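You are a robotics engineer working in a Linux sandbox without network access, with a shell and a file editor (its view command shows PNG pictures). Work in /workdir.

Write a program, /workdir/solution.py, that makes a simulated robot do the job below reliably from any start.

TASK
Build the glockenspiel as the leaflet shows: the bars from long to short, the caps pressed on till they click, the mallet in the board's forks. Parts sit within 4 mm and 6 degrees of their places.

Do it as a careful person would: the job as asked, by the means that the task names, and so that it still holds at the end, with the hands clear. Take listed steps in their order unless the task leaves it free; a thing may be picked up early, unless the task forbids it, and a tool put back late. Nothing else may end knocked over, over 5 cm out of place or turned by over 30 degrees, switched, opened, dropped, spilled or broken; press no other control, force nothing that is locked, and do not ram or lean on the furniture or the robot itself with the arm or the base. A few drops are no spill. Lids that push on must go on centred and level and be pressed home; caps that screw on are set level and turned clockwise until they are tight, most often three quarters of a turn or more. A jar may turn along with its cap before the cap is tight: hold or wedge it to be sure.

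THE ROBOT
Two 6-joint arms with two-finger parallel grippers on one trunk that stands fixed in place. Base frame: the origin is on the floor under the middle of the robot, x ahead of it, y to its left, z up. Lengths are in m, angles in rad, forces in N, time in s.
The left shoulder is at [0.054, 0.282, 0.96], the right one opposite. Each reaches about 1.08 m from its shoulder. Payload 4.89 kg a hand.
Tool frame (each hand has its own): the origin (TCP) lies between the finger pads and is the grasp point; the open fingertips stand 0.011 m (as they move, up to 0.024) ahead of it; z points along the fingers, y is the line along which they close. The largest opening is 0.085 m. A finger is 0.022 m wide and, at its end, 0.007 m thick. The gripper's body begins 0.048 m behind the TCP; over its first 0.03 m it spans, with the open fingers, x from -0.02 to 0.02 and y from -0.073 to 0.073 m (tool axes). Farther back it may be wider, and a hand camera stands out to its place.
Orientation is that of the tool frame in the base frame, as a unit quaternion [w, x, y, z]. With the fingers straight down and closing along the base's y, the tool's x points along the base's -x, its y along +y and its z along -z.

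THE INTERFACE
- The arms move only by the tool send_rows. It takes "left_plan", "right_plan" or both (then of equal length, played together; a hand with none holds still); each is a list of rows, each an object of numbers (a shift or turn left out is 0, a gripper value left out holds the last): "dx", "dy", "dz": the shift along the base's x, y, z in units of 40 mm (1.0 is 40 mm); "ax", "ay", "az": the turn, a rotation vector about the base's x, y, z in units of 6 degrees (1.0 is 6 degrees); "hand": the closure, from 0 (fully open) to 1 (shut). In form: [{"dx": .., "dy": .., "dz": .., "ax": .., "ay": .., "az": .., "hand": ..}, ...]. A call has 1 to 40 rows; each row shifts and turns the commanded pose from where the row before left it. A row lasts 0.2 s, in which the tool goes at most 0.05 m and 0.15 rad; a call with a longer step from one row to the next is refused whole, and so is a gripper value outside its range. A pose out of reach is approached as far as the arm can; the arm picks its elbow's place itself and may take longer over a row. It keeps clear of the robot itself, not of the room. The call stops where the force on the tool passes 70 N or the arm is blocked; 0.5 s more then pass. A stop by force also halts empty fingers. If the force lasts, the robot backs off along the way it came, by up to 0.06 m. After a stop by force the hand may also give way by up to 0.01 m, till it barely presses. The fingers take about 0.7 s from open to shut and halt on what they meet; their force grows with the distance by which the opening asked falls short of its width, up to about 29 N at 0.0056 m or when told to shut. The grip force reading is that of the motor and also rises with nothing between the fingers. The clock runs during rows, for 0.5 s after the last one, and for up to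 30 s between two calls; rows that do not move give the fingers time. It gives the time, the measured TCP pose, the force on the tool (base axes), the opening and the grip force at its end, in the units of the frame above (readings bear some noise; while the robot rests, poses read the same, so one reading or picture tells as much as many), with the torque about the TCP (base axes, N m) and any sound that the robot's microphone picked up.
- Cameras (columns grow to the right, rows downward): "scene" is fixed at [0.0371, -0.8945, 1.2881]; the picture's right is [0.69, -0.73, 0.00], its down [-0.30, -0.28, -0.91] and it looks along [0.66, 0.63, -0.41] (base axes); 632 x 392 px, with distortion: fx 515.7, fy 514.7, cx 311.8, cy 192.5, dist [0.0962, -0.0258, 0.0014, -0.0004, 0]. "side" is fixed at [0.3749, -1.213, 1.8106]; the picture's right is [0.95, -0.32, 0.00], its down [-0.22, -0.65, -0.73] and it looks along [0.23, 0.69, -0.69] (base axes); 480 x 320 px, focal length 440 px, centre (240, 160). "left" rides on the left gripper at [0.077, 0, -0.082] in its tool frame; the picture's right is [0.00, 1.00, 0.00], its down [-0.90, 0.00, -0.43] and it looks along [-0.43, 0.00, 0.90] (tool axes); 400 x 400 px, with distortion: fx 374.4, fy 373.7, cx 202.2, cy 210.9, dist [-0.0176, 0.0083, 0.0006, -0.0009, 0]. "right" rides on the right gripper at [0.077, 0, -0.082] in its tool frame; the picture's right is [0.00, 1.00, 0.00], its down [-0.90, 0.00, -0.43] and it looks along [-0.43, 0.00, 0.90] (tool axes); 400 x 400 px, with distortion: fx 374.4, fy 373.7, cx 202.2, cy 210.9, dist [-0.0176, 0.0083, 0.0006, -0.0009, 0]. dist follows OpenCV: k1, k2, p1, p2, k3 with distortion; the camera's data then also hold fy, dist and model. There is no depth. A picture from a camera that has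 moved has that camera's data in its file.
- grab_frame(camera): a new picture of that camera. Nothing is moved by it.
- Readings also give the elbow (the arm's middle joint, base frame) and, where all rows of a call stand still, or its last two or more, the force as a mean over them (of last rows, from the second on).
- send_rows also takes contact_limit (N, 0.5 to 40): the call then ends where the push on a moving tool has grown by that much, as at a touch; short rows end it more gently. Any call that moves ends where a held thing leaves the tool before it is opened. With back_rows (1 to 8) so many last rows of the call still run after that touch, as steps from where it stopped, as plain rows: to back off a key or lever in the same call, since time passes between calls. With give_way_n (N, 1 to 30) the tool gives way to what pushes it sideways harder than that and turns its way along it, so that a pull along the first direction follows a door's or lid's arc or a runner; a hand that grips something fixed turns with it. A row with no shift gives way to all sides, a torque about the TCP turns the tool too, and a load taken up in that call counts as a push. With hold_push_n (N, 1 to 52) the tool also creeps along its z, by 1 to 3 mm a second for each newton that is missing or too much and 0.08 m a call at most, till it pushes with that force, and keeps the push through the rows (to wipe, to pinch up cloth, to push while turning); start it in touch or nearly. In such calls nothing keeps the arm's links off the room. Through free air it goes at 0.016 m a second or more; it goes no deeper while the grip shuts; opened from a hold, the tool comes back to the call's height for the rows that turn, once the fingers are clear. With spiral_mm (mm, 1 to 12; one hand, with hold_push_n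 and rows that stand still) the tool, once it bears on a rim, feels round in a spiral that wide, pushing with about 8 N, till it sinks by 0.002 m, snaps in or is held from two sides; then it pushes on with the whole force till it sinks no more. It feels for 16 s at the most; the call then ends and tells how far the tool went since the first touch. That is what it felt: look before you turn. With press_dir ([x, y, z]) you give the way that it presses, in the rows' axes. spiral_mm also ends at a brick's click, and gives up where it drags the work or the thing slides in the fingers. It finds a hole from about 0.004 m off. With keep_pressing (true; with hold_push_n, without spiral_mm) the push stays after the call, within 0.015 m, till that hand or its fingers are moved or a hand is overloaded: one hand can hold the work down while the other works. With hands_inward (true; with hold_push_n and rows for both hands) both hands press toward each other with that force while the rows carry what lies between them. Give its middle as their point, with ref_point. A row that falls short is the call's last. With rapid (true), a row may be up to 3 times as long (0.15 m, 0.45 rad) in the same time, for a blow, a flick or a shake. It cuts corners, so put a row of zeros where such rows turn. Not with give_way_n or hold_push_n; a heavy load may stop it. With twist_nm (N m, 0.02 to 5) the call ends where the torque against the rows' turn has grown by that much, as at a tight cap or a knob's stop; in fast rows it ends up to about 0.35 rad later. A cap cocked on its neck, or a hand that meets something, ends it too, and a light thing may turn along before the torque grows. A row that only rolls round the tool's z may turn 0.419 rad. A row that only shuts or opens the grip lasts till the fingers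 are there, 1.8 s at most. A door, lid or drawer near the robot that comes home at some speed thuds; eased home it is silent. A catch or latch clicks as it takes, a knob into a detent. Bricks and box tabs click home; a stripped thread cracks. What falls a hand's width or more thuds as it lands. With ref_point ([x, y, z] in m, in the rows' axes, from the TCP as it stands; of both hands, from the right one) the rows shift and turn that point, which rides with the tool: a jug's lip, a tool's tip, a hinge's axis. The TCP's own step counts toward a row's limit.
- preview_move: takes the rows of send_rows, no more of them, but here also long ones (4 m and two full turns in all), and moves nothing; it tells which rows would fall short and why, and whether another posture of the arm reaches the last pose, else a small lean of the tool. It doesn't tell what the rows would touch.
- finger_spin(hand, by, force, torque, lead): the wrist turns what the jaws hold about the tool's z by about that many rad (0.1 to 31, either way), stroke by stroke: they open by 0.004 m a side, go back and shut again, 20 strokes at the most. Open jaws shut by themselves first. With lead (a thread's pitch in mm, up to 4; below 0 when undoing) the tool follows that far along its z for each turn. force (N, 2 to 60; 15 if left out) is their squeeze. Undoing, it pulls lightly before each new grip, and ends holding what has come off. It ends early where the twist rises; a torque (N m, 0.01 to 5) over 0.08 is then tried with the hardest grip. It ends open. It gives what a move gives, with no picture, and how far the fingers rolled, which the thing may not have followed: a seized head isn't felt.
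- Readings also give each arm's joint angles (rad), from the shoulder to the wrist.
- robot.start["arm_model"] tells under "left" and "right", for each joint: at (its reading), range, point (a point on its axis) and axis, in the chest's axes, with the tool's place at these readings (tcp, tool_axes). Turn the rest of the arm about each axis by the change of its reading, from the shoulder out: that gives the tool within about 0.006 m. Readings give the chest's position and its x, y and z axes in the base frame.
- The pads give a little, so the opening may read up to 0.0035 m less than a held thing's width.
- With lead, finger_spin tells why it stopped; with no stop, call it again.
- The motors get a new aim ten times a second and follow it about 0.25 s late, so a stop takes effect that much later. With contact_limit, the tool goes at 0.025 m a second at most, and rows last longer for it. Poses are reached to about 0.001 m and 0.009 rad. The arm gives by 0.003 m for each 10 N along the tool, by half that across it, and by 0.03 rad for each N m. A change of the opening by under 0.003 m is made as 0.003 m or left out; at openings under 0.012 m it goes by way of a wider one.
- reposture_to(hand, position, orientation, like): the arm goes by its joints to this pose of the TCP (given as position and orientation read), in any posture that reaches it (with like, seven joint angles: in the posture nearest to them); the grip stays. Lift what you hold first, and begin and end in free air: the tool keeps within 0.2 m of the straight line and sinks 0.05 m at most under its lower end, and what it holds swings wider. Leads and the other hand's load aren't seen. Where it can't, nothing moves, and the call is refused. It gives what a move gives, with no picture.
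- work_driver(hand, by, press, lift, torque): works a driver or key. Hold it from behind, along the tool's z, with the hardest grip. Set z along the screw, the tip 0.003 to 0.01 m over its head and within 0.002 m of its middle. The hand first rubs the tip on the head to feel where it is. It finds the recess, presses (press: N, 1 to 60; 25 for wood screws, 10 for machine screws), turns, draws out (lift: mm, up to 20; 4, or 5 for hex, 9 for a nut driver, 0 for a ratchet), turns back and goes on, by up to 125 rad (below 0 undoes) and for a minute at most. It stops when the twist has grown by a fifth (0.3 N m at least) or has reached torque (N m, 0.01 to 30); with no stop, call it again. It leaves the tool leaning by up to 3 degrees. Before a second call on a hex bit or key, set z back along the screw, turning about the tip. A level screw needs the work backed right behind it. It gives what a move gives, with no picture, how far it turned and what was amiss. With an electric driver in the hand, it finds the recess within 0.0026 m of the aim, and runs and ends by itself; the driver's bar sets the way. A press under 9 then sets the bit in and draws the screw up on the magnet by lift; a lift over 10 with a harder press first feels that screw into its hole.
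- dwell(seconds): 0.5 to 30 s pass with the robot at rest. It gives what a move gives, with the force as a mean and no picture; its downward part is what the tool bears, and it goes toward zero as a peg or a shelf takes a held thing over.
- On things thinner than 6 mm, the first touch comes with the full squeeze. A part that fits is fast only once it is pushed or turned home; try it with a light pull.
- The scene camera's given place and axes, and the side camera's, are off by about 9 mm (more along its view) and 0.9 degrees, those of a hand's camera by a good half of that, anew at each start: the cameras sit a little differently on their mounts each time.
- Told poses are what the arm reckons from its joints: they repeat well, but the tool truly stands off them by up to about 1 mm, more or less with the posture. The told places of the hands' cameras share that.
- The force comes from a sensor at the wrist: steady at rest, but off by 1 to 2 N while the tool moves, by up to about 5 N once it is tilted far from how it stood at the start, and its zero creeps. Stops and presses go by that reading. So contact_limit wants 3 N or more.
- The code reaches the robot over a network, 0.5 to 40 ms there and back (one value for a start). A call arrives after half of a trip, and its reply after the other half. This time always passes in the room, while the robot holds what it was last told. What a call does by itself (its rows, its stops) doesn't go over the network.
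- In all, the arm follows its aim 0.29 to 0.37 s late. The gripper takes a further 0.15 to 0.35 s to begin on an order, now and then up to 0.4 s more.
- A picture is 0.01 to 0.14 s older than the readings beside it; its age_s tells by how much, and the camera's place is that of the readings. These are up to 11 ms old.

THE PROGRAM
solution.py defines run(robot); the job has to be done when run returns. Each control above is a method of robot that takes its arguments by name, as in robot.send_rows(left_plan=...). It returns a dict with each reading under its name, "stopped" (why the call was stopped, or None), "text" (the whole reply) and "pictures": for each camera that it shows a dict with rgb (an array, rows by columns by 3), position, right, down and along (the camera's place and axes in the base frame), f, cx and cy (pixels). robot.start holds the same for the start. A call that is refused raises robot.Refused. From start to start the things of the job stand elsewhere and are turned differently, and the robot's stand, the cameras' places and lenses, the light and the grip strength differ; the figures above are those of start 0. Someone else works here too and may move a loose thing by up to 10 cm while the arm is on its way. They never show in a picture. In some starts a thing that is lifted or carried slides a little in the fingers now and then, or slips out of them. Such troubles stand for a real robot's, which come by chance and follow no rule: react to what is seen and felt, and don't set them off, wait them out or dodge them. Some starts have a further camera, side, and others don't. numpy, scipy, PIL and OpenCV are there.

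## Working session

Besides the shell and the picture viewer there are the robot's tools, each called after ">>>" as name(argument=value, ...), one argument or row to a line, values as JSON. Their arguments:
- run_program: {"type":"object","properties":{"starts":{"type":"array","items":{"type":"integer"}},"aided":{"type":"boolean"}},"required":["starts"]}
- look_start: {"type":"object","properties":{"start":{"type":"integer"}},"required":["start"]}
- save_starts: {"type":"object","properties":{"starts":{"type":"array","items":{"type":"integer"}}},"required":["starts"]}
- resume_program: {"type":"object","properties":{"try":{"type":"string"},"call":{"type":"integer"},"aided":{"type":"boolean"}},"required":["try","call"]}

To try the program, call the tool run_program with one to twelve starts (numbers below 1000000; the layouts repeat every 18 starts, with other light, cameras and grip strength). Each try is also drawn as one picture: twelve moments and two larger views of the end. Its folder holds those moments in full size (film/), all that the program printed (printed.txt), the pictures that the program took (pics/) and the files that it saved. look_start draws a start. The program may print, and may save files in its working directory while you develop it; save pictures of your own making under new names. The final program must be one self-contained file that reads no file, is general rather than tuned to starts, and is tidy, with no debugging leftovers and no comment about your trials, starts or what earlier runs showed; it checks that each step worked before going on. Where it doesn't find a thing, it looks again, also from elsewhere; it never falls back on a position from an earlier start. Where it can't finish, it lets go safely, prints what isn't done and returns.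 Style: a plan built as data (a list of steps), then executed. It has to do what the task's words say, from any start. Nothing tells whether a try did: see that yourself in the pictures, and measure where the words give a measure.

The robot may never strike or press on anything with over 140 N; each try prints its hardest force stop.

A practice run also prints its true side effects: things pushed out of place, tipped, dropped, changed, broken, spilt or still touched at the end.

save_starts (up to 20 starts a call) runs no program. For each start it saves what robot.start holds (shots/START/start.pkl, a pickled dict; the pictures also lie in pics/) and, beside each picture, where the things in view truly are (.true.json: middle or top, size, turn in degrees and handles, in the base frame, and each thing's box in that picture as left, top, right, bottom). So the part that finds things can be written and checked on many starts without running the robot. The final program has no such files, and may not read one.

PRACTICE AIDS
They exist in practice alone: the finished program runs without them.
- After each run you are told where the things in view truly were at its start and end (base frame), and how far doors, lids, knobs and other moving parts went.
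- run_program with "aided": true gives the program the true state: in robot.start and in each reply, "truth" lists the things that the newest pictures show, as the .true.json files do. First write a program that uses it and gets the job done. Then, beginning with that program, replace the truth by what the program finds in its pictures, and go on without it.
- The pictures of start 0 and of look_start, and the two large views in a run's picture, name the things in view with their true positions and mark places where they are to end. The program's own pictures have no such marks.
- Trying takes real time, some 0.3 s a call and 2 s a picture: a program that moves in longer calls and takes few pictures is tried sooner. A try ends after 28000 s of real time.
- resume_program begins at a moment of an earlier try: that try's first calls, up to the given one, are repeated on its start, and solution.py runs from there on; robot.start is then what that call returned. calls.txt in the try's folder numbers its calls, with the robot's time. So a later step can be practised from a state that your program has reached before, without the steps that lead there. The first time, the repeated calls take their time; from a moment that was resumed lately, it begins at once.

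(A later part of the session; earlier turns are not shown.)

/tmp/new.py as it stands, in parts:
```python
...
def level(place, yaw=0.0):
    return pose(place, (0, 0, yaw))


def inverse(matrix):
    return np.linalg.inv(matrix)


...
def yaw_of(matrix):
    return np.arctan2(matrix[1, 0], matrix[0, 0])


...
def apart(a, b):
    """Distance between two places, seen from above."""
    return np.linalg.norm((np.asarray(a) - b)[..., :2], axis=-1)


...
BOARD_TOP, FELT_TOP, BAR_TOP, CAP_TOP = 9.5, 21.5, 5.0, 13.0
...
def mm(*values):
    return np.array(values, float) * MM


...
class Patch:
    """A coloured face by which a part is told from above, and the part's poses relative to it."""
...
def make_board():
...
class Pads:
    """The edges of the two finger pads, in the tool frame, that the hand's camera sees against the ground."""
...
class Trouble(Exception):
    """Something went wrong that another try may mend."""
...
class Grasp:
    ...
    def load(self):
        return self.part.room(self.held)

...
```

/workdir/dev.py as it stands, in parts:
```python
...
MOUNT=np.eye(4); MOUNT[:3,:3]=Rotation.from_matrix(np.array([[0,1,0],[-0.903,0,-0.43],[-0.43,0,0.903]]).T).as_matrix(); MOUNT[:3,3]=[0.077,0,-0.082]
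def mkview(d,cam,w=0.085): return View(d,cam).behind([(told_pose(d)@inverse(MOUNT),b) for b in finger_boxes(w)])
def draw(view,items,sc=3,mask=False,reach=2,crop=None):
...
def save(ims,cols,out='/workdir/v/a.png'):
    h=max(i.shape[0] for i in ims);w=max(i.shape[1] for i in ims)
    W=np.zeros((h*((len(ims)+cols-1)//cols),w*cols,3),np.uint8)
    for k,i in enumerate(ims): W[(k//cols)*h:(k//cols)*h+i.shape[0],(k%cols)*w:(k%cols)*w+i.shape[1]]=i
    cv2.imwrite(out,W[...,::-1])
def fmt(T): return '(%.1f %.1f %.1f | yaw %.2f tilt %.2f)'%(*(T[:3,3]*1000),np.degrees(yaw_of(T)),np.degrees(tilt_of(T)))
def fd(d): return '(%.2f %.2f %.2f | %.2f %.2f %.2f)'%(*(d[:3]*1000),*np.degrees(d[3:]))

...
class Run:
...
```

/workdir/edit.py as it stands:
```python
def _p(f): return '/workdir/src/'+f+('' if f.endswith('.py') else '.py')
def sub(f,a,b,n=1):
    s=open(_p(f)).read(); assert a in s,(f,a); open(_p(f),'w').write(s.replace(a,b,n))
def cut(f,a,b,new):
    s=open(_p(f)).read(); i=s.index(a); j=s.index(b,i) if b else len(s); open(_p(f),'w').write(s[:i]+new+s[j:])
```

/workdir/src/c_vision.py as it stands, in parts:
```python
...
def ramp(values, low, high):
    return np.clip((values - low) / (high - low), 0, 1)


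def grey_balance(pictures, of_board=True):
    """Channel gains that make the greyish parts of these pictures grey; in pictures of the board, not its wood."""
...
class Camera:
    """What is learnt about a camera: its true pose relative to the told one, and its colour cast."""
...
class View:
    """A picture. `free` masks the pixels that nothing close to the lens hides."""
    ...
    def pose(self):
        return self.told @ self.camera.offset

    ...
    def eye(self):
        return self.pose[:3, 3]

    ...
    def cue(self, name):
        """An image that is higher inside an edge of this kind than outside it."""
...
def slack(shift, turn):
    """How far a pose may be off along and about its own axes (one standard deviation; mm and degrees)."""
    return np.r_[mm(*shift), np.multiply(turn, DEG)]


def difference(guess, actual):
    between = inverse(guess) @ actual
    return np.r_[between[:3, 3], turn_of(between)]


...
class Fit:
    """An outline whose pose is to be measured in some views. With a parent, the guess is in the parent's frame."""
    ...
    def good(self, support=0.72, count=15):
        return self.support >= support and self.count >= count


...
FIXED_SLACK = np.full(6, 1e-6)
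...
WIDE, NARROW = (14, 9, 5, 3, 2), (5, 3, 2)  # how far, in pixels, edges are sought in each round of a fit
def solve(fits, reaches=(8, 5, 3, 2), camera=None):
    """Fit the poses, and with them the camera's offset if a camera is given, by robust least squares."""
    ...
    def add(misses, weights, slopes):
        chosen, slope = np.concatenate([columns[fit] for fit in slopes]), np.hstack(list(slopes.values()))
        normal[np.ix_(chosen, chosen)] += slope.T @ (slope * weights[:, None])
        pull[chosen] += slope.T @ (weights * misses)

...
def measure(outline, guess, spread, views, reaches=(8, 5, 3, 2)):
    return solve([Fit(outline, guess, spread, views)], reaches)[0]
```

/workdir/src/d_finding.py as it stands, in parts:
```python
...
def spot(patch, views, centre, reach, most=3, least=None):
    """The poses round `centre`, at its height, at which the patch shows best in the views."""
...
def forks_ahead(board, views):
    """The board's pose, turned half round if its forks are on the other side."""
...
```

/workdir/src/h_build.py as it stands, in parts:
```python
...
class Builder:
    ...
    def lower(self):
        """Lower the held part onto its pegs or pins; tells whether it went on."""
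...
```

View /workdir/v/a.png

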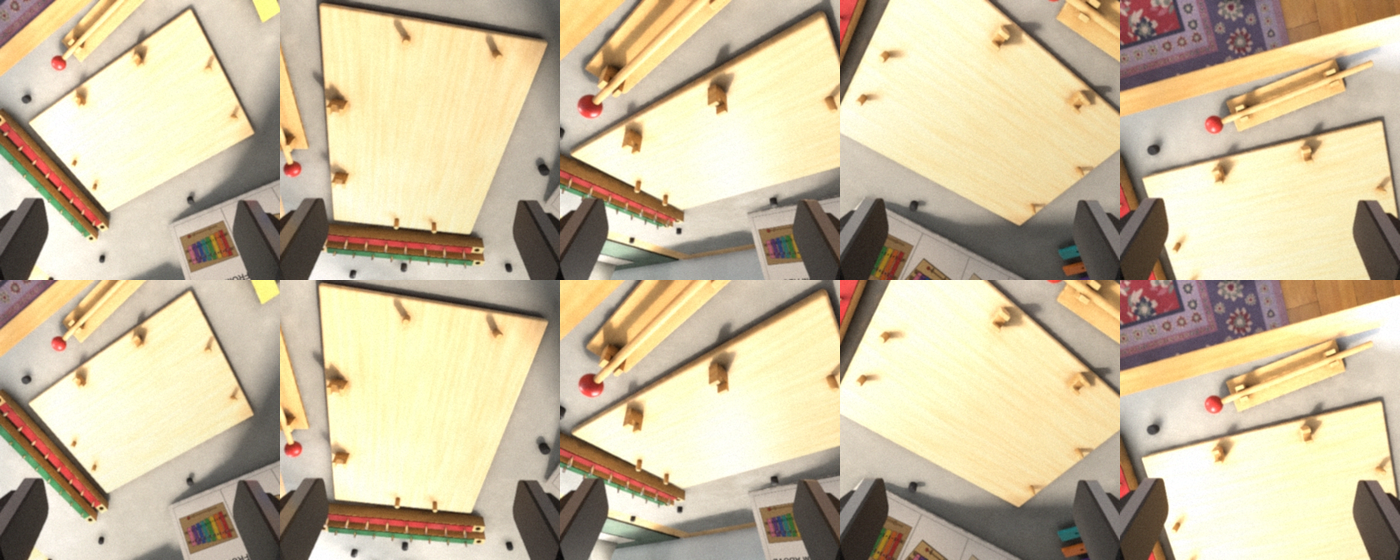

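```bash
cd /workdir && cat > t130.py <<'E'
from dev import *
def pic(n,side='left',d='runs/065_start268'):
    p=json.load(open(f'{d}/pics/{n:03d}_{side}.json')); p['rgb']=cv2.imread(f'{d}/pics/{n:03d}_{side}.png')[...,::-1].copy()
    return {k:(np.array(v) if isinstance(v,list) else v) for k,v in p.items()}
import inspect
board=[f for f in (globals().get('make_board'),globals().get('board_part')) if f]
print([k for k in globals() if 'board' in k.lower()])
E
python3 t130.py; grep -n "self.board *=\|self.board,\|BOARD_LOOKS" src/g_bench.py; grep -n "def top_view" -A14 src/d_finding.py; grep -n "Patch(" src/b_parts.py | head -3; sed -n 95,135p src/c_vision.py
```

```text
['BOARD_TOP', 'make_board', 'BOARD_LOOKS', 'BOARD_SLACK', 'board']
10:BOARD_LOOKS = [(0, 0, 0.45, 0, 0), (0, 0.03, 0.33, -50, 10), (-0.05, 0, 0.3, 0, 30), (0, 0, 0.33, 70, 10),
45:        self.board, self.mallet = make_board(), make_mallet()
183:            for view in self.tour(self.nearer_arm(place), BOARD_LOOKS[:1], place):
195:        views = self.tour(arm, BOARD_LOOKS, self.board.pose[:3, 3])
5:def top_view(views, cue, centre, reach, cell):
6-    """A level grid round `centre`, and the cue on it as the views show it; near views count most."""
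7-    ticks = np.arange(-reach, reach, cell)
8-    grid = centre + np.stack([*np.meshgrid(ticks, ticks), np.zeros((len(ticks),) * 2)], -1)
9-    total, weight = np.zeros((2, *grid.shape[:2]), np.float32)
10-    for view in views:
11-        pixels = view.project(grid)
12-        share = sample(view.free, pixels) / np.sum((grid - view.eye) ** 2, axis=-1) ** 3
13-        total += share * sample(view.cue(cue), pixels)
14-        weight += share
15-    return grid, total / np.maximum(weight, 1e-3)
16-
17-
18-def stencil(patch, yaw, cell):
19-    """Weights that take the mean over a rim round a patch from the mean over the patch."""
99:                [Patch("wood", *mm(310, 225, BOARD_TOP))])
111:    patches = [Patch(colour, *mm(254, 16, FELT_TOP)), Patch("thin " + colour, *mm(254, 9, 15), fallen, 0.04)]
123:    return Part("bar", f"{colour} bar", outline, [box], [Patch(cue, *mm(length, 25, BAR_TOP)) for cue in cues],
        """The picture in linear light, in which blurred edges keep their places."""
        return self.rgb ** 2.2

    @cached_property
    def hsv(self):
        levelled = np.minimum(self.rgb, self.camera.gains.min())  # what is overexposed has no colour cast
        return cv2.split(cv2.cvtColor(cv2.GaussianBlur(levelled, (0, 0), 0.7), cv2.COLOR_RGB2HSV))

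    @cached_property
    def gradient(self):
        """How fast the logarithm of each colour changes, along the rows and the columns."""
        image = np.log(cv2.GaussianBlur(self.rgb, (0, 0), 0.9) + 0.05)
        return [cv2.Sobel(image, -1, *order) / 8 for order in ((1, 0), (0, 1))]

    def cue(self, name):
        """An image that is higher inside an edge of this kind than outside it."""
        if name not in self.cues:
            hue, saturation, value = self.hsv
            if name in COLOURS:
                middle, half, low, high = COLOURS[name]
                if name in PALE_COLOURS:
                    saturation = saturation * (1 + 1.5 * ramp(value / self.camera.gains.min(), 0.97, 1))
                off = np.abs((hue - middle + 180) % 360 - 180)
                image = ramp(half - off, -4, 4) * ramp(saturation, low, high) * ramp(value, 0.04, 0.1)
            elif name.startswith("not "):
                image = 1 - self.cue(name[4:])
            elif name.startswith("thin "):
                red, green, _ = cv2.split(np.log(cv2.GaussianBlur(self.rgb, (0, 0), 0.7) + 0.05))
                tinge = red - green if name == "thin red" else green - red
                ridge = cv2.morphologyEx(tinge, cv2.MORPH_TOPHAT, np.ones((7, 7)))
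                image = np.maximum(self.cue(name[5:]), ramp(ridge, 0.03, 0.13))
            elif name == "warm":  # wood is lighter than the table, so what is overexposed counts too
                red, _, blue = cv2.split(cv2.GaussianBlur(self.rgb, (0, 0), 0.7) + 0.02)
                glare = ramp(cv2.dilate(red, np.ones((3, 3))) / self.camera.gains[0], 0.87, 0.97)
                image = np.maximum(2.5 * np.log(red / blue), 1.8 * glare - 1)
            elif name == "sheen":
                image = ramp(self.linear.min(2) / np.clip(np.median(self.linear), 0.02, 0.33), 0.4, 0.8)
            elif name == "black":
                shade = value / (cv2.medianBlur(np.uint8(np.clip(value, 0, 1) * 255), 61) / 255 + 0.01)
                image = ramp(-shade, -0.8, -0.3) * ramp(-saturation * shade, -0.27, -0.17)
            else:
```

```bash
cd /workdir && cat > t130.py <<'E'
from dev import *
def pic(n,side='left',d='runs/065_start268'):
    p=json.load(open(f'{d}/pics/{n:03d}_{side}.json')); p['rgb']=cv2.imread(f'{d}/pics/{n:03d}_{side}.png')[...,::-1].copy()
    return {k:(np.array(v) if isinstance(v,list) else v) for k,v in p.items()}
B=make_board()
def cal(pics,of_board=True,show=False):
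    cam=Camera(); views=[mkview(p,cam) for p in pics]
    cam.gains=grey_balance(pics,of_board)
    c=np.array([0.777,-0.079,0.72])
    g=spot(B.patches[0],views,c,0.35,most=1); print('gains',cam.gains,'guess',g and fmt(g[0]))
    guess=(g or [level(c,np.radians(-91))])[0]
    fit=Fit(B.outline,guess,slack((10,10,20),(0.05,0.05,3)),views)
    solve([fit],(20,14,10,6,4),cam); print(' ',fmt(fit.pose),'sup %.2f n%d'%(fit.support,fit.count))
    pads=[Fit([Pads(0.085)],v.told@inverse(MOUNT),FIXED_SLACK,[View(v.picture,cam)]) for v in views]
    solve([fit,*pads],(12,8,5,3,2,2),cam); print(' ',fmt(fit.pose),'sup %.2f n%d'%(fit.support,fit.count),fd(difference(np.eye(4),cam.offset)))
    if show: return [draw(v,[(B.outline,fit.pose)],sc=1) for v in views]+[np.uint8(np.dstack([np.clip(v.cue('wood'),0,1)]*3)*255) for v in views]
if __name__=='__main__':
    A=[pic(n) for n in (20,22,24,27,29)]; C=[pic(n) for n in (31,34,36,39,41)]
    ims=cal(A,show=True); cal(C); cal(A,False); cal(C,False)
    save([cv2.resize(i,(300,300),interpolation=cv2.INTER_AREA) for i in ims],5)
E
python3 t130.py
```

```text
gains [0.93760264 0.99196786 1.0797633 ] guess (599.0 -33.0 720.0 | yaw 116.00 tilt 0.00)
  (601.1 -38.9 717.4 | yaw 115.03 tilt 0.01) sup 0.03 n37
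  (601.2 -35.2 717.5 | yaw 115.43 tilt 0.00) sup 0.04 n49 (3.60 7.41 -24.69 | -0.42 0.42 0.02)
gains [0.93749994 0.99201596 1.079861  ] guess []
  (776.6 -78.1 720.6 | yaw -90.68 tilt 0.05) sup 0.90 n1886
  (776.8 -78.1 719.9 | yaw -90.81 tilt 0.02) sup 0.95 n1974 (1.12 -0.78 -1.00 | 0.05 -0.44 -0.57)
gains [0.93760264 0.99196786 1.0797633 ] guess (599.0 -33.0 720.0 | yaw 116.00 tilt 0.00)
  (601.1 -38.9 717.4 | yaw 115.03 tilt 0.01) sup 0.03 n37
  (601.2 -35.2 717.5 | yaw 115.43 tilt 0.00) sup 0.04 n49 (3.60 7.41 -24.69 | -0.42 0.42 0.02)
gains [0.93749994 0.99201596 1.079861  ] guess []
  (776.6 -78.1 720.6 | yaw -90.68 tilt 0.05) sup 0.90 n1886
  (776.8 -78.1 719.9 | yaw -90.81 tilt 0.02) sup 0.95 n1974 (1.12 -0.78 -1.00 | 0.05 -0.44 -0.57)
```

View /workdir/v/a.png

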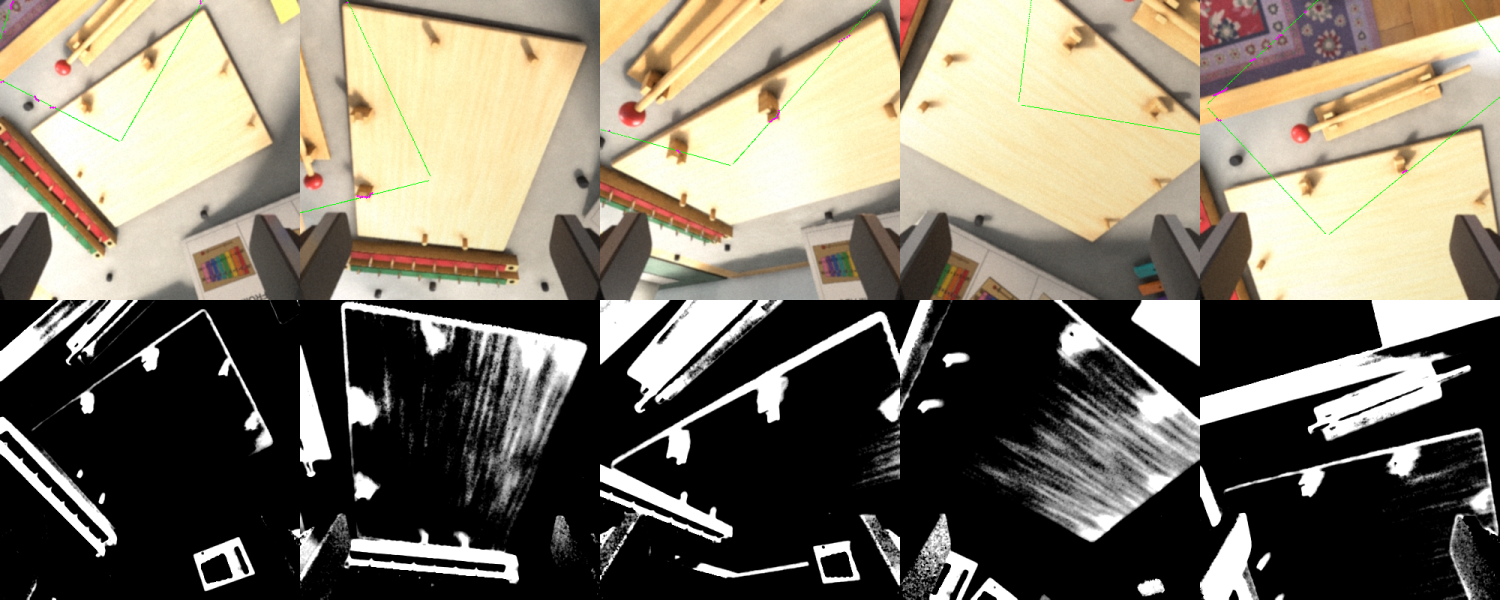

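```bash
cd /workdir && sed -n 1,17p src/c_vision.py; sed -n 135,145p src/c_vision.py; sed -n 163,180p src/g_bench.py; sed -n 80,100p src/b_parts.py; grep -n "patches\[0\]\|\"wood\"" src/*.py; grep -n "def track" -A45 src/g_bench.py
```

```text
# ---------------------------------------------------------------- pictures

# Hue (degrees), its half range, and the saturations over which a pixel comes to count as that colour.
COLOURS = {
    "red": (-2, 13, 0.25, 0.45), "orange": (22, 9, 0.45, 0.62), "yellow": (54, 13, 0.12, 0.28),
    "green": (130, 28, 0.18, 0.32), "teal": (180, 18, 0.2, 0.38), "blue": (222, 16, 0.28, 0.45),
    "purple": (273, 18, 0.18, 0.32), "pink": (318, 29, 0.07, 0.17), "wood": (36, 19, 0.12, 0.27),
}
PALE_COLOURS = ("yellow", "pink")  # overexposure washes these out
WOOD_TINGE = np.float32([1.16, 1, 0.78])  # the board's red, green and blue, next to the table's


def ramp(values, low, high):
    return np.clip((values - low) / (high - low), 0, 1)

            else:
                image = -1.5 * np.log(value + 0.04)
            self.cues[name] = image.astype(np.float32)
        return self.cues[name]


def told_pose(picture):
    matrix = pose(picture["position"])
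    matrix[:3, :3] = Rotation.from_matrix(np.array([picture[k] for k in ("right", "down", "along")]).T).as_matrix()
    return matrix


    def arms_by_nearness(self):
        return sorted(self.arms, key=lambda arm: apart(arm.base, self.board.pose[:3, 3]))

    # ------------------------------------------------------------ surveys

    def board_guesses(self):
        """Places where the board may be, the likeliest first: from the scene camera, then between the hands."""
        picture = self.robot.grab_frame(camera="scene")["pictures"]["scene"]
        view = View(picture, Camera(gains=grey_balance([picture], of_board=False)))
        middle = np.mean([self.robot.start[f"{arm.side}_position"] for arm in self.arms], axis=0)
        fits = [measure(self.board.outline, guess, slack((20, 20, 5), (1, 1, 5)), [view], (6, 4, 3, 2))
                for guess in spot(self.board.patches[0], [view], np.r_[middle[:2], self.table], 0.7, most=5, least=0.1)]
        seen = [fit.pose[:3, 3] for fit in sorted(fits, key=lambda fit: -fit.support) if fit.good(0.5, 50)]
        ahead = np.arctan2(middle[1], middle[0])
        return seen + [0.8 * heading(ahead + turn * DEG) + self.table * UP for turn in (0, -10, 10, -20, 20)]

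    def find_board(self):

    def fallen(self, frame):
        return self.side_outline is not None and tilt_of(frame) > 45 * DEG

    def room(self, frame=None):
        return [(self.pose if frame is None else frame, box) for box in self.boxes]


def spread_at(x):
    """How far the rails are from the line of the bars' middles at this place along the board (mm)."""
    return RAIL_SPREAD - x * np.tan(RAIL_SLANT)


def make_board():
    pegs = [(x, BAR_MIDDLE + side * spread_at(x)) for x in (-PEG_X, PEG_X) for side in (-1, 1)]
    boxes = [mm((-155, 155), (-112.5, 112.5), (0, BOARD_TOP))]
    boxes += [mm((x - 5, x + 5), (FORK_Y - 9, FORK_Y + 9), (0, 31)) for x in (-FORK_X, FORK_X)]
    boxes += [mm((x - 4, x + 4), (y - 4, y + 4), (0, 25.5)) for x, y in pegs]
    return Part("board", "board", [Slab(*mm(310, 225, 0, BOARD_TOP), "warm", bevel=2.3 * MM)], boxes,
                [Patch("wood", *mm(310, 225, BOARD_TOP))])

src/b_parts.py:99:                [Patch("wood", *mm(310, 225, BOARD_TOP))])
src/b_parts.py:122:    cues = [colour, "wood"] if colour == "orange" else [colour]  # overexposed, orange looks like wood
src/c_vision.py:9:    "purple": (273, 18, 0.18, 0.32), "pink": (318, 29, 0.07, 0.17), "wood": (36, 19, 0.12, 0.27),
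src/d_finding.py:99:        wood_or_glare = np.maximum(view.cue("wood"), ramp(view.rgb.min(2), 0.8, 0.9))
src/g_bench.py:175:                for guess in spot(self.board.patches[0], [view], np.r_[middle[:2], self.table], 0.7, most=5, least=0.1)]
src/g_bench.py:185:                for guess in spot(self.board.patches[0], [view], np.r_[place[:2], self.table], 0.4):
src/g_bench.py:199:        guess = (spot(self.board.patches[0], views, self.board.pose[:3, 3], 0.35, most=1) or [self.board.pose])[0]
src/g_bench.py:443:                   for guess in spot(self.board.patches[0], views, was[:3, 3], 0.4, most=2, least=0.1)]
422:    def track(self, views, doubted=(), elsewhere=()):
423-        """Measure the instrument where it was, or at the one of some other poses that the views bear out best.
424-
425-        Gives each part's fit, or None if the views don't show it there.
426-        """
427-        def support(fits):
428-            sure = [fit for part, fit in fits.items() if part not in doubted]
429-            return sum(fit.found for fit in sure) / max(33, sum(fit.visible for fit in sure))
430-
431-        fits = max((self.measure_built(views, guess, doubted) for guess in (self.board.pose, *elsewhere)), key=support)
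432-        if support(fits) < 0.6:
433-            return None
434-        for part, fit in fits.items():
435-            part.pose = fit.pose
436-        return fits
437-
438-    def follow_board(self, views):
439-        """Measure the instrument, also where it has been moved since it was last seen."""
440-        was = self.board.pose
441-        views = showing(views, was[:3, 3], most=4)
442-        spotted = [guess if guess[:2, 0] @ was[:2, 0] > 0 else turned(guess, np.pi)
443-                   for guess in spot(self.board.patches[0], views, was[:3, 3], 0.4, most=2, least=0.1)]
444-        if not self.track(views, elsewhere=spotted):
445-            raise Trouble("the board isn't to be seen")
446-
447-    def goal(self, part):
448-        """Where the part belongs now: bars and caps go by the pins, the rest by the board."""
449-        seat = self.board.pose @ part.seat
450-        if part.kind in ("bar", "cap") and all(rail.fitted for rail in self.rails):
451-            index = (self.bars if part.kind == "bar" else self.caps).index(part)
452-            back, front = (apply(rail.pose, mm(PIN_XS[index], 0, FELT_TOP)) for rail in self.rails)
453-            if part.kind == "cap":
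454-                return level(back + BAR_TOP * MM * UP, yaw_of(seat))
455-            return level((back + front) / 2, np.arctan2(*(back - front)[1::-1]))
456-        return seat
```

```bash
cd /workdir; sed -n 18,31p src/d_finding.py; sed -n 90,110p src/d_finding.py; grep -n "class Patch" -A12 src/b_parts.py; sed -n 56,93p src/c_vision.py; ls -d runs/*/ | wc -l; for d in runs/0{3,4,5,6}*; do [ -f $d/fits.pkl ] && [ -d $d/pics ] && echo $d; done | cut -c6-8 | uniq -c | tr '\n' ' '
```

```text
def stencil(patch, yaw, cell):
    """Weights that take the mean over a rim round a patch from the mean over the patch."""
    rim = max(6 * MM, patch.width / 12)
    count = int(np.hypot(patch.length / 2 + rim, patch.width / 2 + rim) / cell) + 2
    x, y = np.meshgrid(*[np.arange(-count, count + 1) * cell] * 2)
    along, across = x * np.cos(yaw) + y * np.sin(yaw), y * np.cos(yaw) - x * np.sin(yaw)
    if patch.length == patch.width:
        beyond = np.hypot(x, y) - patch.width / 2
    else:
        beyond = np.maximum(np.abs(along) - patch.length / 2, np.abs(across) - patch.width / 2)
    inner, outer = ramp(-beyond, -cell / 2, cell / 2), (beyond > rim / 3) * (beyond < rim * 4 / 3)
    return np.float32(inner / inner.sum() - outer / outer.sum())


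    for view in views:
        aside = unit(np.cross(directions, view.eye - ball))[:, None]
        step = max(0.5 * MM, np.linalg.norm(view.eye - ball) / view.focal[0])
        image = np.log(cv2.GaussianBlur(view.rgb, (0, 0), 0.6) + 0.03)
        contrast = 1.0
        for side in (-1, 1):
            inner, outer = (sample(image, view.project(axis + side * (STICK_RADIUS + out) * aside))
                            for out in (-step, step))
            contrast *= np.sqrt(np.minimum(np.linalg.norm(cv2.blur(outer - inner, (7, 1)), axis=2), 0.4))
        wood_or_glare = np.maximum(view.cue("wood"), ramp(view.rgb.min(2), 0.8, 0.9))
        scores.append(np.mean(sample(wood_or_glare * view.free, view.project(axis)) * contrast, axis=1))
    return np.mean(scores, axis=0)


def aim_stick(fit, swing, tilt=0.0, bias=0.0):
    """Swing and, given several views, tilt a mallet's fit about its ball, by up to so much, to where the stick shows.

    The whole swing costs the share `bias` of its score. A ball with no stick to be seen loses its support.
    """
    best, tilt = np.zeros(2), tilt * (len(fit.views) > 1)
    for step, yaw, pitch in ((DEG / 2, swing, tilt), (DEG / 8, DEG / 2, min(tilt, 2 * DEG))):
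29:class Patch:
30-    """A coloured face by which a part is told from above, and the part's poses relative to it."""
31-    colour: str
32-    length: float
33-    width: float
34-    height: float
35-    lies: tuple = (pose(),)
36-    least: float = 0.25
37-
38-
39-@dataclass
40-class Hold:
41-    """How a part is taken: its width between the pads, the heights that they cover, and the choices left.
        return self.told @ self.camera.offset

    @property
    def eye(self):
        return self.pose[:3, 3]

    def project(self, points):
        """Pixels of points in the base frame; far outside the picture for those not ahead of the lens."""
        local = apply(inverse(self.pose), points)
        flat = np.clip(local[..., :2] / np.maximum(local[..., 2:], 1e-4), -1.2, 1.2)
        x, y = flat[..., 0], flat[..., 1]
        k1, k2, p1, p2, k3 = self.dist
        r2 = x * x + y * y
        radial = 1 + r2 * (k1 + r2 * (k2 + r2 * k3))
        bent = np.stack([x * radial + 2 * p1 * x * y + p2 * (r2 + 2 * x * x),
                         y * radial + p1 * (r2 + 2 * y * y) + 2 * p2 * x * y], -1)
        return bent * self.focal + self.middle

    def rays(self, pixels):
        """Directions in the base frame along which these pixels look."""
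        flat = (pixels - self.middle) / self.focal
        flat /= 1 + self.dist[0] * np.sum(flat ** 2, axis=1, keepdims=True)
        return unit(np.c_[flat, np.ones(len(flat))]) @ self.pose[:3, :3].T

    def behind(self, room):
        """This view, less the pixels that these boxes hide."""
        rows, columns = self.free.shape
        pixels = np.stack(np.meshgrid(np.arange(0.5, columns, 2), np.arange(0.5, rows, 2)), -1)
        mask = hidden(self.eye + self.rays(pixels.reshape(-1, 2)), self.eye, room).reshape(pixels.shape[:2])
        view = copy(self)
        view.free = self.free * (1 - cv2.resize(cv2.dilate(np.uint8(mask), np.ones((3, 3))), (columns, rows)))
        return view

    @cached_property
    def rgb(self):
        return np.float32(self.picture["rgb"]) / 255 * self.camera.gains

    @cached_property
266
      1 030       1 031       4 032       1 033       1 034      12 035       1 036      12 037      12 038      12 039       1 041      12 042       8 043       8 044       8 045       8 046       4 047       4 048      12 049       1 051       1 052       1 053       1 054       6 055       1 057       1 058       1 059       1 060       4 061      12 062      12 063      12 064 
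```

```bash
cd /workdir && cat > t131.py <<'E'
from dev import *
import t130
S=[]
for d in sorted(glob.glob('runs/0*_start*')):
    if d[5:8] not in('035','037','038','039','042','049','062','063','064'): continue
    r=Run(d[5:])
    fs=[f for f in r.fits if f['who']=='calibrate']
    last={f['n']:f for f in fs}
    for n,f in last.items():
        if f['sup']<0.8: continue
        S.append((d[5:],[r.pic(c) for c,*_ in f['views']],f['pose']))
T=level((0.7768,-0.0781,0.7199),np.radians(-90.8))
S.append(('268a',[t130.pic(n) for n in (20,22,24,27,29)],T))
S.append(('268b',[t130.pic(n) for n in (31,34,36,39,41)],T))
S=[(a,[dict(p,rgb=cv2.imencode('.png',p['rgb'])[1]) for p in b],c) for a,b,c in S]
pickle.dump(S,open('/tmp/t131.pkl','wb')); print(len(S))
E
python3 t131.py; cat > t132.py <<'E'
from dev import *
S=pickle.load(open('/tmp/t131.pkl','rb'))
B=make_board()
_cue=View.cue
def cue(s,name):
    if name in s.cues or not name.startswith('X'): return _cue(s,name)
    raw=cv2.GaussianBlur(s.rgb/s.camera.gains,(0,0),0.7)
    if name=='X1': im=np.maximum(s.cue('wood'),ramp(s.rgb.min(2),0.8,0.9))
    if name=='X2': im=np.maximum(s.cue('wood'),ramp(raw[...,0],0.9,0.98))
    if name=='X3': im=np.maximum(s.cue('wood'),ramp(raw[...,:2].min(2),0.85,0.95))
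    if name=='X4': im=ramp(s.cue('warm'),0.2,0.6)
    if name=='X5': im=ramp(raw[...,:2].min(2),0.9,0.98)
    s.cues[name]=np.float32(im); return s.cues[name]
View.cue=cue
def load(p,k): 
    rgb=cv2.imdecode(p['rgb'],1); return dict(p,rgb=np.uint8(np.clip(rgb*float(k),0,255)))
def right(g,T,d=0.02,a=5): return apart(g[:3,3],T[:3,3])<d and abs((np.degrees(yaw_of(g)-yaw_of(T))+90)%180-90)<a
if __name__=='__main__':
  names=['wood','X1','X2','X3','X4','X5']
  for k in (1,1.4,1.9):
    res={n:[] for n in names}
    for a,ps,T in S[::3]+S[-2:]:
        p=load(ps[0],k); cam=Camera(gains=grey_balance([p])); v=mkview(p,cam)
        for n in names:
            gs=spot(Patch(n,*mm(310,225,BOARD_TOP)),[v],np.r_[T[:2,3],0.72],0.3)
            rank=[i for i,g in enumerate(gs) if right(g,T)]
            res[n].append(rank[0] if rank else 9)
    print(k,{n:(sum(x==0 for x in r),sum(x<9 for x in r),len(r),r[-2:]) for n,r in res.items()},'wood|X5',sum(min(a,b)<9 for a,b in zip(res['wood'],res['X5'])),flush=True)
E
time python3 t132.py
```

```text
218
1 {'wood': (69, 69, 75, [9, 9]), 'X1': (73, 73, 75, [0, 9]), 'X2': (75, 75, 75, [0, 0]), 'X3': (75, 75, 75, [0, 0]), 'X4': (75, 75, 75, [0, 0]), 'X5': (5, 5, 75, [0, 0])} wood|X5 73
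1.4 {'wood': (55, 55, 75, [9, 9]), 'X1': (64, 64, 75, [9, 9]), 'X2': (71, 71, 75, [9, 9]), 'X3': (71, 71, 75, [9, 9]), 'X4': (70, 70, 75, [9, 9]), 'X5': (12, 12, 75, [9, 9])} wood|X5 62
1.9 {'wood': (24, 24, 75, [9, 9]), 'X1': (38, 38, 75, [9, 9]), 'X2': (59, 59, 75, [9, 9]), 'X3': (57, 57, 75, [9, 9]), 'X4': (53, 53, 75, [9, 9]), 'X5': (18, 18, 75, [9, 9])} wood|X5 42
real	2m28.970s
user	2m27.754s
sys	0m1.463s
```

```bash
cd /workdir && cat > t133.py <<'E'
from t132 import *
import t132
_c2=View.cue
def cue(s,name):
    if name=='Y' and name not in s.cues:
        red=cv2.GaussianBlur(s.rgb[...,0],(0,0),0.7)+0.02
        s.cues[name]=np.float32(np.maximum(s.cue('wood'),ramp(cv2.dilate(red,np.ones((3,3)))/s.camera.gains[0],0.87,0.97)))
    return _c2(s,name)
View.cue=cue
names=['wood','X2','Y']
mode=sys.argv[1]
if mode=='hand':
  for k in (1,1.4):
    res={n:[] for n in names}
    for a,ps,T in S:
        p=load(ps[0],k); cam=Camera(gains=grey_balance([p])); v=mkview(p,cam)
        for n in names:
            gs=spot(Patch(n,*mm(310,225,BOARD_TOP)),[v],np.r_[T[:2,3],0.72],0.3)
            fits=[measure(B.outline,g,slack((10,10,20),(1,1,3)),[v],WIDE) for g in gs[:1]]
            res[n].append((any(right(g,T) for g in gs),any(f.good(0.72,280) and right(f.pose,T,0.015,2) for f in fits),any(f.good(0.72,280) and not right(f.pose,T,0.015,2) for f in fits)))
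    print(k,len(S),{n:np.sum(r,0).tolist() for n,r in res.items()},[S[i][0] for i,x in enumerate(res['X2']) if not x[1]][:12],flush=True)
else:
    res={n:[] for n in names}; seen=set()
    for a,ps,T in S[:-2]:
        if a in seen: continue
        seen.add(a)
        f=sorted(glob.glob('runs/'+a+'/pics/00[1-9]_scene.png'))[0]
        p={k:(np.array(v) if isinstance(v,list) else v) for k,v in json.load(open(f[:-3]+'json')).items()}; p['rgb']=cv2.imread(f)[...,::-1].copy()
        v=View(p,Camera(gains=grey_balance([p],False)))
        for n in names:
            gs=spot(Patch(n,*mm(310,225,BOARD_TOP)),[v],np.r_[0.6,0,0.72],0.7,most=5,least=0.1)
            fits=[measure(B.outline,g,slack((20,20,5),(1,1,5)),[v],(6,4,3,2)) for g in gs]
            fits=[f for f in sorted(fits,key=lambda f:-f.support) if f.good(0.5,50)]
            rank=[i for i,f in enumerate(fits) if apart(f.pose[:3,3],T[:3,3])<0.08]
            res[n].append(rank[0] if rank else 9)
    print({n:(sum(x==0 for x in r),sum(x<9 for x in r),len(r)) for n,r in res.items()})
E
(time python3 t133.py hand) > o1.txt 2>&1 & (time python3 t133.py scene) 2>&1 | tail -5; wait; cat o1.txt
```

```text
{'wood': (104, 104, 108), 'X2': (104, 104, 108), 'Y': (104, 104, 108)}

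real	1m45.029s
user	1m43.568s
sys	0m0.532s
1 218 {'wood': [211, 214, 0], 'X2': [218, 218, 0], 'Y': [218, 218, 0]} []
1.4 218 {'wood': [169, 167, 0], 'X2': [214, 208, 0], 'Y': [209, 206, 0]} ['037_start132', '038_start141', '042_start158', '042_start159', '042_start160', '042_start161', '063_start248', '063_start248', '268a', '268b']

real	3m27.796s
user	3m24.152s
sys	0m2.487s
```

```bash
cd /workdir && python3 - <<'E'
from edit import sub
sub('c_vision.py','''            elif name == "warm":  # wood is lighter than the table, so what is overexposed counts too
                red, _, blue = cv2.split(cv2.GaussianBlur(self.rgb, (0, 0), 0.7) + 0.02)
                glare = ramp(cv2.dilate(red, np.ones((3, 3))) / self.camera.gains[0], 0.87, 0.97)
                image = np.maximum(2.5 * np.log(red / blue), 1.8 * glare - 1)
''','''            elif name in ("warm", "board"):  # wood is lighter than the table, so what is overexposed counts too
                red, _, blue = cv2.split(cv2.GaussianBlur(self.rgb, (0, 0), 0.7) + 0.02)
                glare = ramp(cv2.dilate(red, np.ones((3, 3))) / self.camera.gains[0], 0.87, 0.97)
                signs = (2.5 * np.log(red / blue), 1.8 * glare - 1) if name == "warm" else (self.cue("wood"), glare)
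                image = np.maximum(*signs)
''')
sub('b_parts.py','[Patch("wood", *mm(310, 225, BOARD_TOP))]','[Patch("board", *mm(310, 225, BOARD_TOP))]')
sub('g_bench.py','''        guess = (spot(self.board.patches[0], views, self.board.pose[:3, 3], 0.35, most=1) or [self.board.pose])[0]
        fit = Fit(self.board.outline, guess, slack((10, 10, 20), (0.05, 0.05, 3)), views)
        solve([fit], (20, 14, 10, 6, 4), arm.camera)
        pads = [Fit([Pads(arm.opening)], view.told @ inverse(arm.mount), FIXED_SLACK, [View(view.picture, arm.camera)])
                for view in views]
        solve([fit, *pads], (12, 8, 5, 3, 2, 2), arm.camera)
        if not fit.good(0.8, 600):
            arm.camera.offset = np.eye(4)
            raise Trouble(f"the {arm.side} camera's views of the board don't agree")
        self.board.pose, arm.table = forks_ahead(fit.pose, views), fit.pose[2, 3]
''','''        for guess in spot(self.board.patches[0], views, self.board.pose[:3, 3], 0.35, most=1) + [self.board.pose]:
            fit = Fit(self.board.outline, guess, slack((10, 10, 20), (0.05, 0.05, 3)), views)
            solve([fit], (20, 14, 10, 6, 4), arm.camera)
            pads = [Fit([Pads(arm.opening)], view.told @ inverse(arm.mount), FIXED_SLACK,
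                        [View(view.picture, arm.camera)]) for view in views]
            solve([fit, *pads], (12, 8, 5, 3, 2, 2), arm.camera)
            if fit.good(0.8, 600):
                self.board.pose, arm.table = forks_ahead(fit.pose, views), fit.pose[2, 3]
                return
            arm.camera.offset = np.eye(4)
        raise Trouble(f"the {arm.side} camera's views of the board don't agree")
''')
E
awk 'length>120' src/*.py; grep -n "def forks_ahead" -A16 src/d_finding.py; python3 t130.py | head -6; grep -n "def tint" -A22 src/*.py; grep -n "def candidates" -A32 src/g_bench.py
```

```text
172:def forks_ahead(board, views):
173-    """The board's pose, turned half round if its forks are on the other side."""
174-    def roughness(frame):
175-        places = apply(frame, mm(*[[(x + dx, FORK_Y + dy, BOARD_TOP) for dx, dy in product(range(-11, 12), repeat=2)]
176-                                   for x in (-FORK_X, FORK_X)]))
177-        values = []
178-        for view in views:
179-            pixels = view.project(places)
180-            clear = sample(view.free, pixels).min(1) > 0.5
181-            values += list(sample(view.cue("dark"), pixels).std(1)[clear])
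182-        return np.median(values) if values else 0.0
183-
184-    return max((turned(board, turn) for turn in HALF_TURNS), key=roughness)
185-
186-
187-def standing_points(first, second):
188-    """Places of the marks that two views have in common."""
gains [0.93760264 0.99196786 1.0797633 ] guess (779.0 -69.0 720.0 | yaw 88.00 tilt 0.00)
  (776.8 -78.2 720.4 | yaw 89.21 tilt 0.10) sup 0.89 n1870
  (776.9 -78.3 719.7 | yaw 89.07 tilt 0.02) sup 0.96 n2014 (1.32 -0.35 -0.83 | 0.11 -0.50 -0.48)
gains [0.93749994 0.99201596 1.079861  ] guess (779.0 -69.0 720.0 | yaw 88.00 tilt 0.00)
  (776.6 -78.1 720.6 | yaw 89.32 tilt 0.05) sup 0.90 n1882
  (776.8 -78.1 719.9 | yaw 89.19 tilt 0.02) sup 0.95 n1973 (1.12 -0.78 -1.00 | 0.05 -0.44 -0.57)
src/d_finding.py:150:def tint(cap_pose, views, room):
src/d_finding.py-151-    """How much colour the views show where a cap's middle would be in sight; a cap has next to none."""
src/d_finding.py-152-    ring = apply(cap_pose, CAP_MIDDLE) + arc(0, 3 * MM, "dark")[0]
src/d_finding.py-153-    colours = np.ravel([sample(view.hsv[1], view.project(ring)[None]) for view in views])
src/d_finding.py-154-    clear = ~np.ravel([hidden(ring, view.eye, room) for view in views])
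src/d_finding.py-155-    return np.median(colours[clear] if clear.any() else colours)
src/d_finding.py-156-
src/d_finding.py-157-
src/d_finding.py-158-def hole_end(cap_pose, views):
src/d_finding.py-159-    """A cap's pose with its hole at the right end, going by the end that the views show better."""
src/d_finding.py-160-    def facings(frame):
src/d_finding.py-161-        return [max(1e-9, -unit(apply(inverse(frame), view.eye))[2] - 0.25) for view in views]
src/d_finding.py-162-
src/d_finding.py-163-    def darkness(radius):
src/d_finding.py-164-        ring = apply(shown, arc(0, radius, "dark")[0])
src/d_finding.py-165-        shades = [sample(view.cue("dark"), view.project(ring)[None]).mean() for view in views]
src/d_finding.py-166-        return np.average(shades, weights=facings(shown))
src/d_finding.py-167-
src/d_finding.py-168-    other, shown = sorted((cap_pose, tipped(cap_pose, np.pi)), key=lambda frame: sum(facings(frame)))
src/d_finding.py-169-    return shown if darkness(MM) - darkness(3.8 * MM) > 0.3 else other
src/d_finding.py-170-
src/d_finding.py-171-
src/d_finding.py-172-def forks_ahead(board, views):
294:    def candidates(self, part, views, centre, reach, most=20, evidence=None):
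295-        """Good fits of the part round `centre` where no other part is known to be, the best first."""
296-        fits = []
297-        for patch, rest in product(part.patches, part.rests):
298-            guesses = spot(patch, views, np.r_[centre[:2], self.table + rest], reach, most)
299-            for guess, lie in product(guesses, patch.lies):
300-                near = showing(views, guess[:3, 3])
301-                if near and self.may_lie(part, guess @ lie):
302-                    fits.append(self.measure_loose(part, guess @ lie, near, NARROW if part.kind == "cap" else WIDE))
303-                    if part.kind == "mallet" and fits[-1].good(0.6):
304-                        aim_stick(fits[-1], np.pi, 24 * DEG * part.handled)
305-                    elif part.kind == "bar":
306-                        seek_holes(fits[-1], part)
307-            if part.kind != "cap" and any(fit.good(0.9, 60) for fit in fits):
308-                break
309-        others = [other for other in [self.board] + self.parts if other is not part and other.pose is not None]
310-        if part.kind == "cap":
311-            taken = [box for other in others for box in other.room()]
312-        else:
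313-            taken = [other.room()[0] for other in others if other.kind != "cap"]
314-        for fit in sorted(fits, key=merit, reverse=True):
315-            overlap = 6 * MM if tilt_of(fit.pose) > 25 * DEG else 3 * MM  # an edge may be down between two bars
316-            if fit.good(*evidence or EVIDENCE[part.kind]) and gaps(part.room(fit.pose), taken).min() > -overlap:
317-                taken += part.room(fit.pose)
318-                yield fit
319-
320-    def find(self, part, views, centre, reach, evidence=None):
321-        fit = next(self.candidates(part, views, centre, reach, evidence=evidence), None)
322-        part.pose = fit.pose if fit else None
323-        if fit and not part.handled and abs(fit.pose[2, 3] - self.table - part.rests[0]) < 3 * MM:
324-            part.rack_pose = fit.pose
325-        return fit is not None
326-
```

>>> save_starts(
  starts=[1000,1001,1002,1003,1004,1005,1006,1007,1008,1009,1010,1011,1012,1013,1014,1015,1016,1017,1018,1019],
)

```text
shots/1000: start.pkl, pics/000_scene.true.json, pics/000_right.true.json, pics/000_left.true.json, pics/000_side.true.json
shots/1001: start.pkl, pics/000_scene.true.json, pics/000_right.true.json, pics/000_left.true.json, pics/000_side.true.json
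shots/1002: start.pkl, pics/000_scene.true.json, pics/000_right.true.json, pics/000_left.true.json, pics/000_side.true.json
shots/1003: start.pkl, pics/000_scene.true.json, pics/000_right.true.json, pics/000_left.true.json, pics/000_side.true.json
shots/1004: start.pkl, pics/000_scene.true.json, pics/000_right.true.json, pics/000_left.true.json, pics/000_side.true.json
shots/1005: start.pkl, pics/000_scene.true.json, pics/000_right.true.json, pics/000_left.true.json, pics/000_side.true.json
shots/1006: start.pkl, pics/000_scene.true.json, pics/000_right.true.json, pics/000_left.true.json, pics/000_side.true.json
shots/1007: start.pkl, pics/000_scene.true.json, pics/000_right.true.json, pics/000_left.true.json, pics/000_side.true.json
shots/1008: start.pkl, pics/000_scene.true.json, pics/000_right.true.json, pics/000_left.true.json, pics/000_side.true.json
shots/1009: start.pkl, pics/000_scene.true.json, pics/000_right.true.json, pics/000_left.true.json, pics/000_side.true.json
shots/1010: start.pkl, pics/000_scene.true.json, pics/000_right.true.json, pics/000_left.true.json, pics/000_side.true.json
shots/1011: start.pkl, pics/000_scene.true.json, pics/000_right.true.json, pics/000_left.true.json, pics/000_side.true.json
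shots/1012: start.pkl, pics/000_scene.true.json, pics/000_right.true.json, pics/000_left.true.json, pics/000_side.true.json
shots/1013: start.pkl, pics/000_scene.true.json, pics/000_right.true.json, pics/000_left.true.json, pics/000_side.true.json
shots/1014: start.pkl, pics/000_scene.true.json, pics/000_right.true.json, pics/000_left.true.json, pics/000_side.true.json
shots/1015: start.pkl, pics/000_scene.true.json, pics/000_right.true.json, pics/000_left.true.json, pics/000_side.true.json
shots/1016: start.pkl, pics/000_scene.true.json, pics/000_right.true.json, pics/000_left.true.json, pics/000_side.true.json
shots/1017: start.pkl, pics/000_scene.true.json, pics/000_right.true.json, pics/000_left.true.json, pics/000_side.true.json
shots/1018: start.pkl, pics/000_scene.true.json, pics/000_right.true.json, pics/000_left.true.json, pics/000_side.true.json
shots/1019: start.pkl, pics/000_scene.true.json, pics/000_right.true.json, pics/000_left.true.json, pics/000_side.true.json
```

```bash
cd /workdir; df -h /workdir | tail -1; ls shots | wc -l; ls shots/1000 shots/1000/pics
```

```text
/dev/vda        252G   17G   66G  20% /
45
shots/1000:
pics
start.pkl

shots/1000/pics:
000_left.json
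000_left.png
000_left.true.json
000_right.json
000_right.png
000_right.true.json
000_scene.json
000_scene.png
000_scene.true.json
000_side.json
000_side.png
000_side.true.json
```

>>> save_starts(
  starts=[1020,1021,1022,1023,1024,1025,1026,1027,1028,1029,1030,1031,1032,1033,1034,1035,1036,1037,1038,1039],
)

```text
shots/1020: start.pkl, pics/000_scene.true.json, pics/000_right.true.json, pics/000_left.true.json, pics/000_side.true.json
shots/1021: start.pkl, pics/000_scene.true.json, pics/000_right.true.json, pics/000_left.true.json, pics/000_side.true.json
shots/1022: start.pkl, pics/000_scene.true.json, pics/000_right.true.json, pics/000_left.true.json, pics/000_side.true.json
shots/1023: start.pkl, pics/000_scene.true.json, pics/000_right.true.json, pics/000_left.true.json, pics/000_side.true.json
shots/1024: start.pkl, pics/000_scene.true.json, pics/000_right.true.json, pics/000_left.true.json, pics/000_side.true.json
shots/1025: start.pkl, pics/000_scene.true.json, pics/000_right.true.json, pics/000_left.true.json, pics/000_side.true.json
shots/1026: start.pkl, pics/000_scene.true.json, pics/000_right.true.json, pics/000_left.true.json, pics/000_side.true.json
shots/1027: start.pkl, pics/000_scene.true.json, pics/000_right.true.json, pics/000_left.true.json, pics/000_side.true.json
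shots/1028: start.pkl, pics/000_scene.true.json, pics/000_right.true.json, pics/000_left.true.json, pics/000_side.true.json
shots/1029: start.pkl, pics/000_scene.true.json, pics/000_right.true.json, pics/000_left.true.json, pics/000_side.true.json
shots/1030: start.pkl, pics/000_scene.true.json, pics/000_right.true.json, pics/000_left.true.json, pics/000_side.true.json
shots/1031: start.pkl, pics/000_scene.true.json, pics/000_right.true.json, pics/000_left.true.json, pics/000_side.true.json
shots/1032: start.pkl, pics/000_scene.true.json, pics/000_right.true.json, pics/000_left.true.json, pics/000_side.true.json
shots/1033: start.pkl, pics/000_scene.true.json, pics/000_right.true.json, pics/000_left.true.json, pics/000_side.true.json
shots/1034: start.pkl, pics/000_scene.true.json, pics/000_right.true.json, pics/000_left.true.json, pics/000_side.true.json
shots/1035: start.pkl, pics/000_scene.true.json, pics/000_right.true.json, pics/000_left.true.json, pics/000_side.true.json
shots/1036: start.pkl, pics/000_scene.true.json, pics/000_right.true.json, pics/000_left.true.json, pics/000_side.true.json
shots/1037: start.pkl, pics/000_scene.true.json, pics/000_right.true.json, pics/000_left.true.json, pics/000_side.true.json
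shots/1038: start.pkl, pics/000_scene.true.json, pics/000_right.true.json, pics/000_left.true.json, pics/000_side.true.json
shots/1039: start.pkl, pics/000_scene.true.json, pics/000_right.true.json, pics/000_left.true.json, pics/000_side.true.json
```

>>> save_starts(
  starts=[1040,1041,1042,1043,1044,1045,1046,1047,1048,1049,1050,1051,1052,1053,1054,1055,1056,1057,1058,1059],
)

```text
shots/1040: start.pkl, pics/000_scene.true.json, pics/000_right.true.json, pics/000_left.true.json, pics/000_side.true.json
shots/1041: start.pkl, pics/000_scene.true.json, pics/000_right.true.json, pics/000_left.true.json, pics/000_side.true.json
shots/1042: start.pkl, pics/000_scene.true.json, pics/000_right.true.json, pics/000_left.true.json, pics/000_side.true.json
shots/1043: start.pkl, pics/000_scene.true.json, pics/000_right.true.json, pics/000_left.true.json, pics/000_side.true.json
shots/1044: start.pkl, pics/000_scene.true.json, pics/000_right.true.json, pics/000_left.true.json, pics/000_side.true.json
shots/1045: start.pkl, pics/000_scene.true.json, pics/000_right.true.json, pics/000_left.true.json, pics/000_side.true.json
shots/1046: start.pkl, pics/000_scene.true.json, pics/000_right.true.json, pics/000_left.true.json, pics/000_side.true.json
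shots/1047: start.pkl, pics/000_scene.true.json, pics/000_right.true.json, pics/000_left.true.json, pics/000_side.true.json
shots/1048: start.pkl, pics/000_scene.true.json, pics/000_right.true.json, pics/000_left.true.json, pics/000_side.true.json
shots/1049: start.pkl, pics/000_scene.true.json, pics/000_right.true.json, pics/000_left.true.json, pics/000_side.true.json
shots/1050: start.pkl, pics/000_scene.true.json, pics/000_right.true.json, pics/000_left.true.json, pics/000_side.true.json
shots/1051: start.pkl, pics/000_scene.true.json, pics/000_right.true.json, pics/000_left.true.json, pics/000_side.true.json
shots/1052: start.pkl, pics/000_scene.true.json, pics/000_right.true.json, pics/000_left.true.json, pics/000_side.true.json
shots/1053: start.pkl, pics/000_scene.true.json, pics/000_right.true.json, pics/000_left.true.json, pics/000_side.true.json
shots/1054: start.pkl, pics/000_scene.true.json, pics/000_right.true.json, pics/000_left.true.json, pics/000_side.true.json
shots/1055: start.pkl, pics/000_scene.true.json, pics/000_right.true.json, pics/000_left.true.json, pics/000_side.true.json
shots/1056: start.pkl, pics/000_scene.true.json, pics/000_right.true.json, pics/000_left.true.json, pics/000_side.true.json
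shots/1057: start.pkl, pics/000_scene.true.json, pics/000_right.true.json, pics/000_left.true.json, pics/000_side.true.json
shots/1058: start.pkl, pics/000_scene.true.json, pics/000_right.true.json, pics/000_left.true.json, pics/000_side.true.json
shots/1059: start.pkl, pics/000_scene.true.json, pics/000_right.true.json, pics/000_left.true.json, pics/000_side.true.json
```

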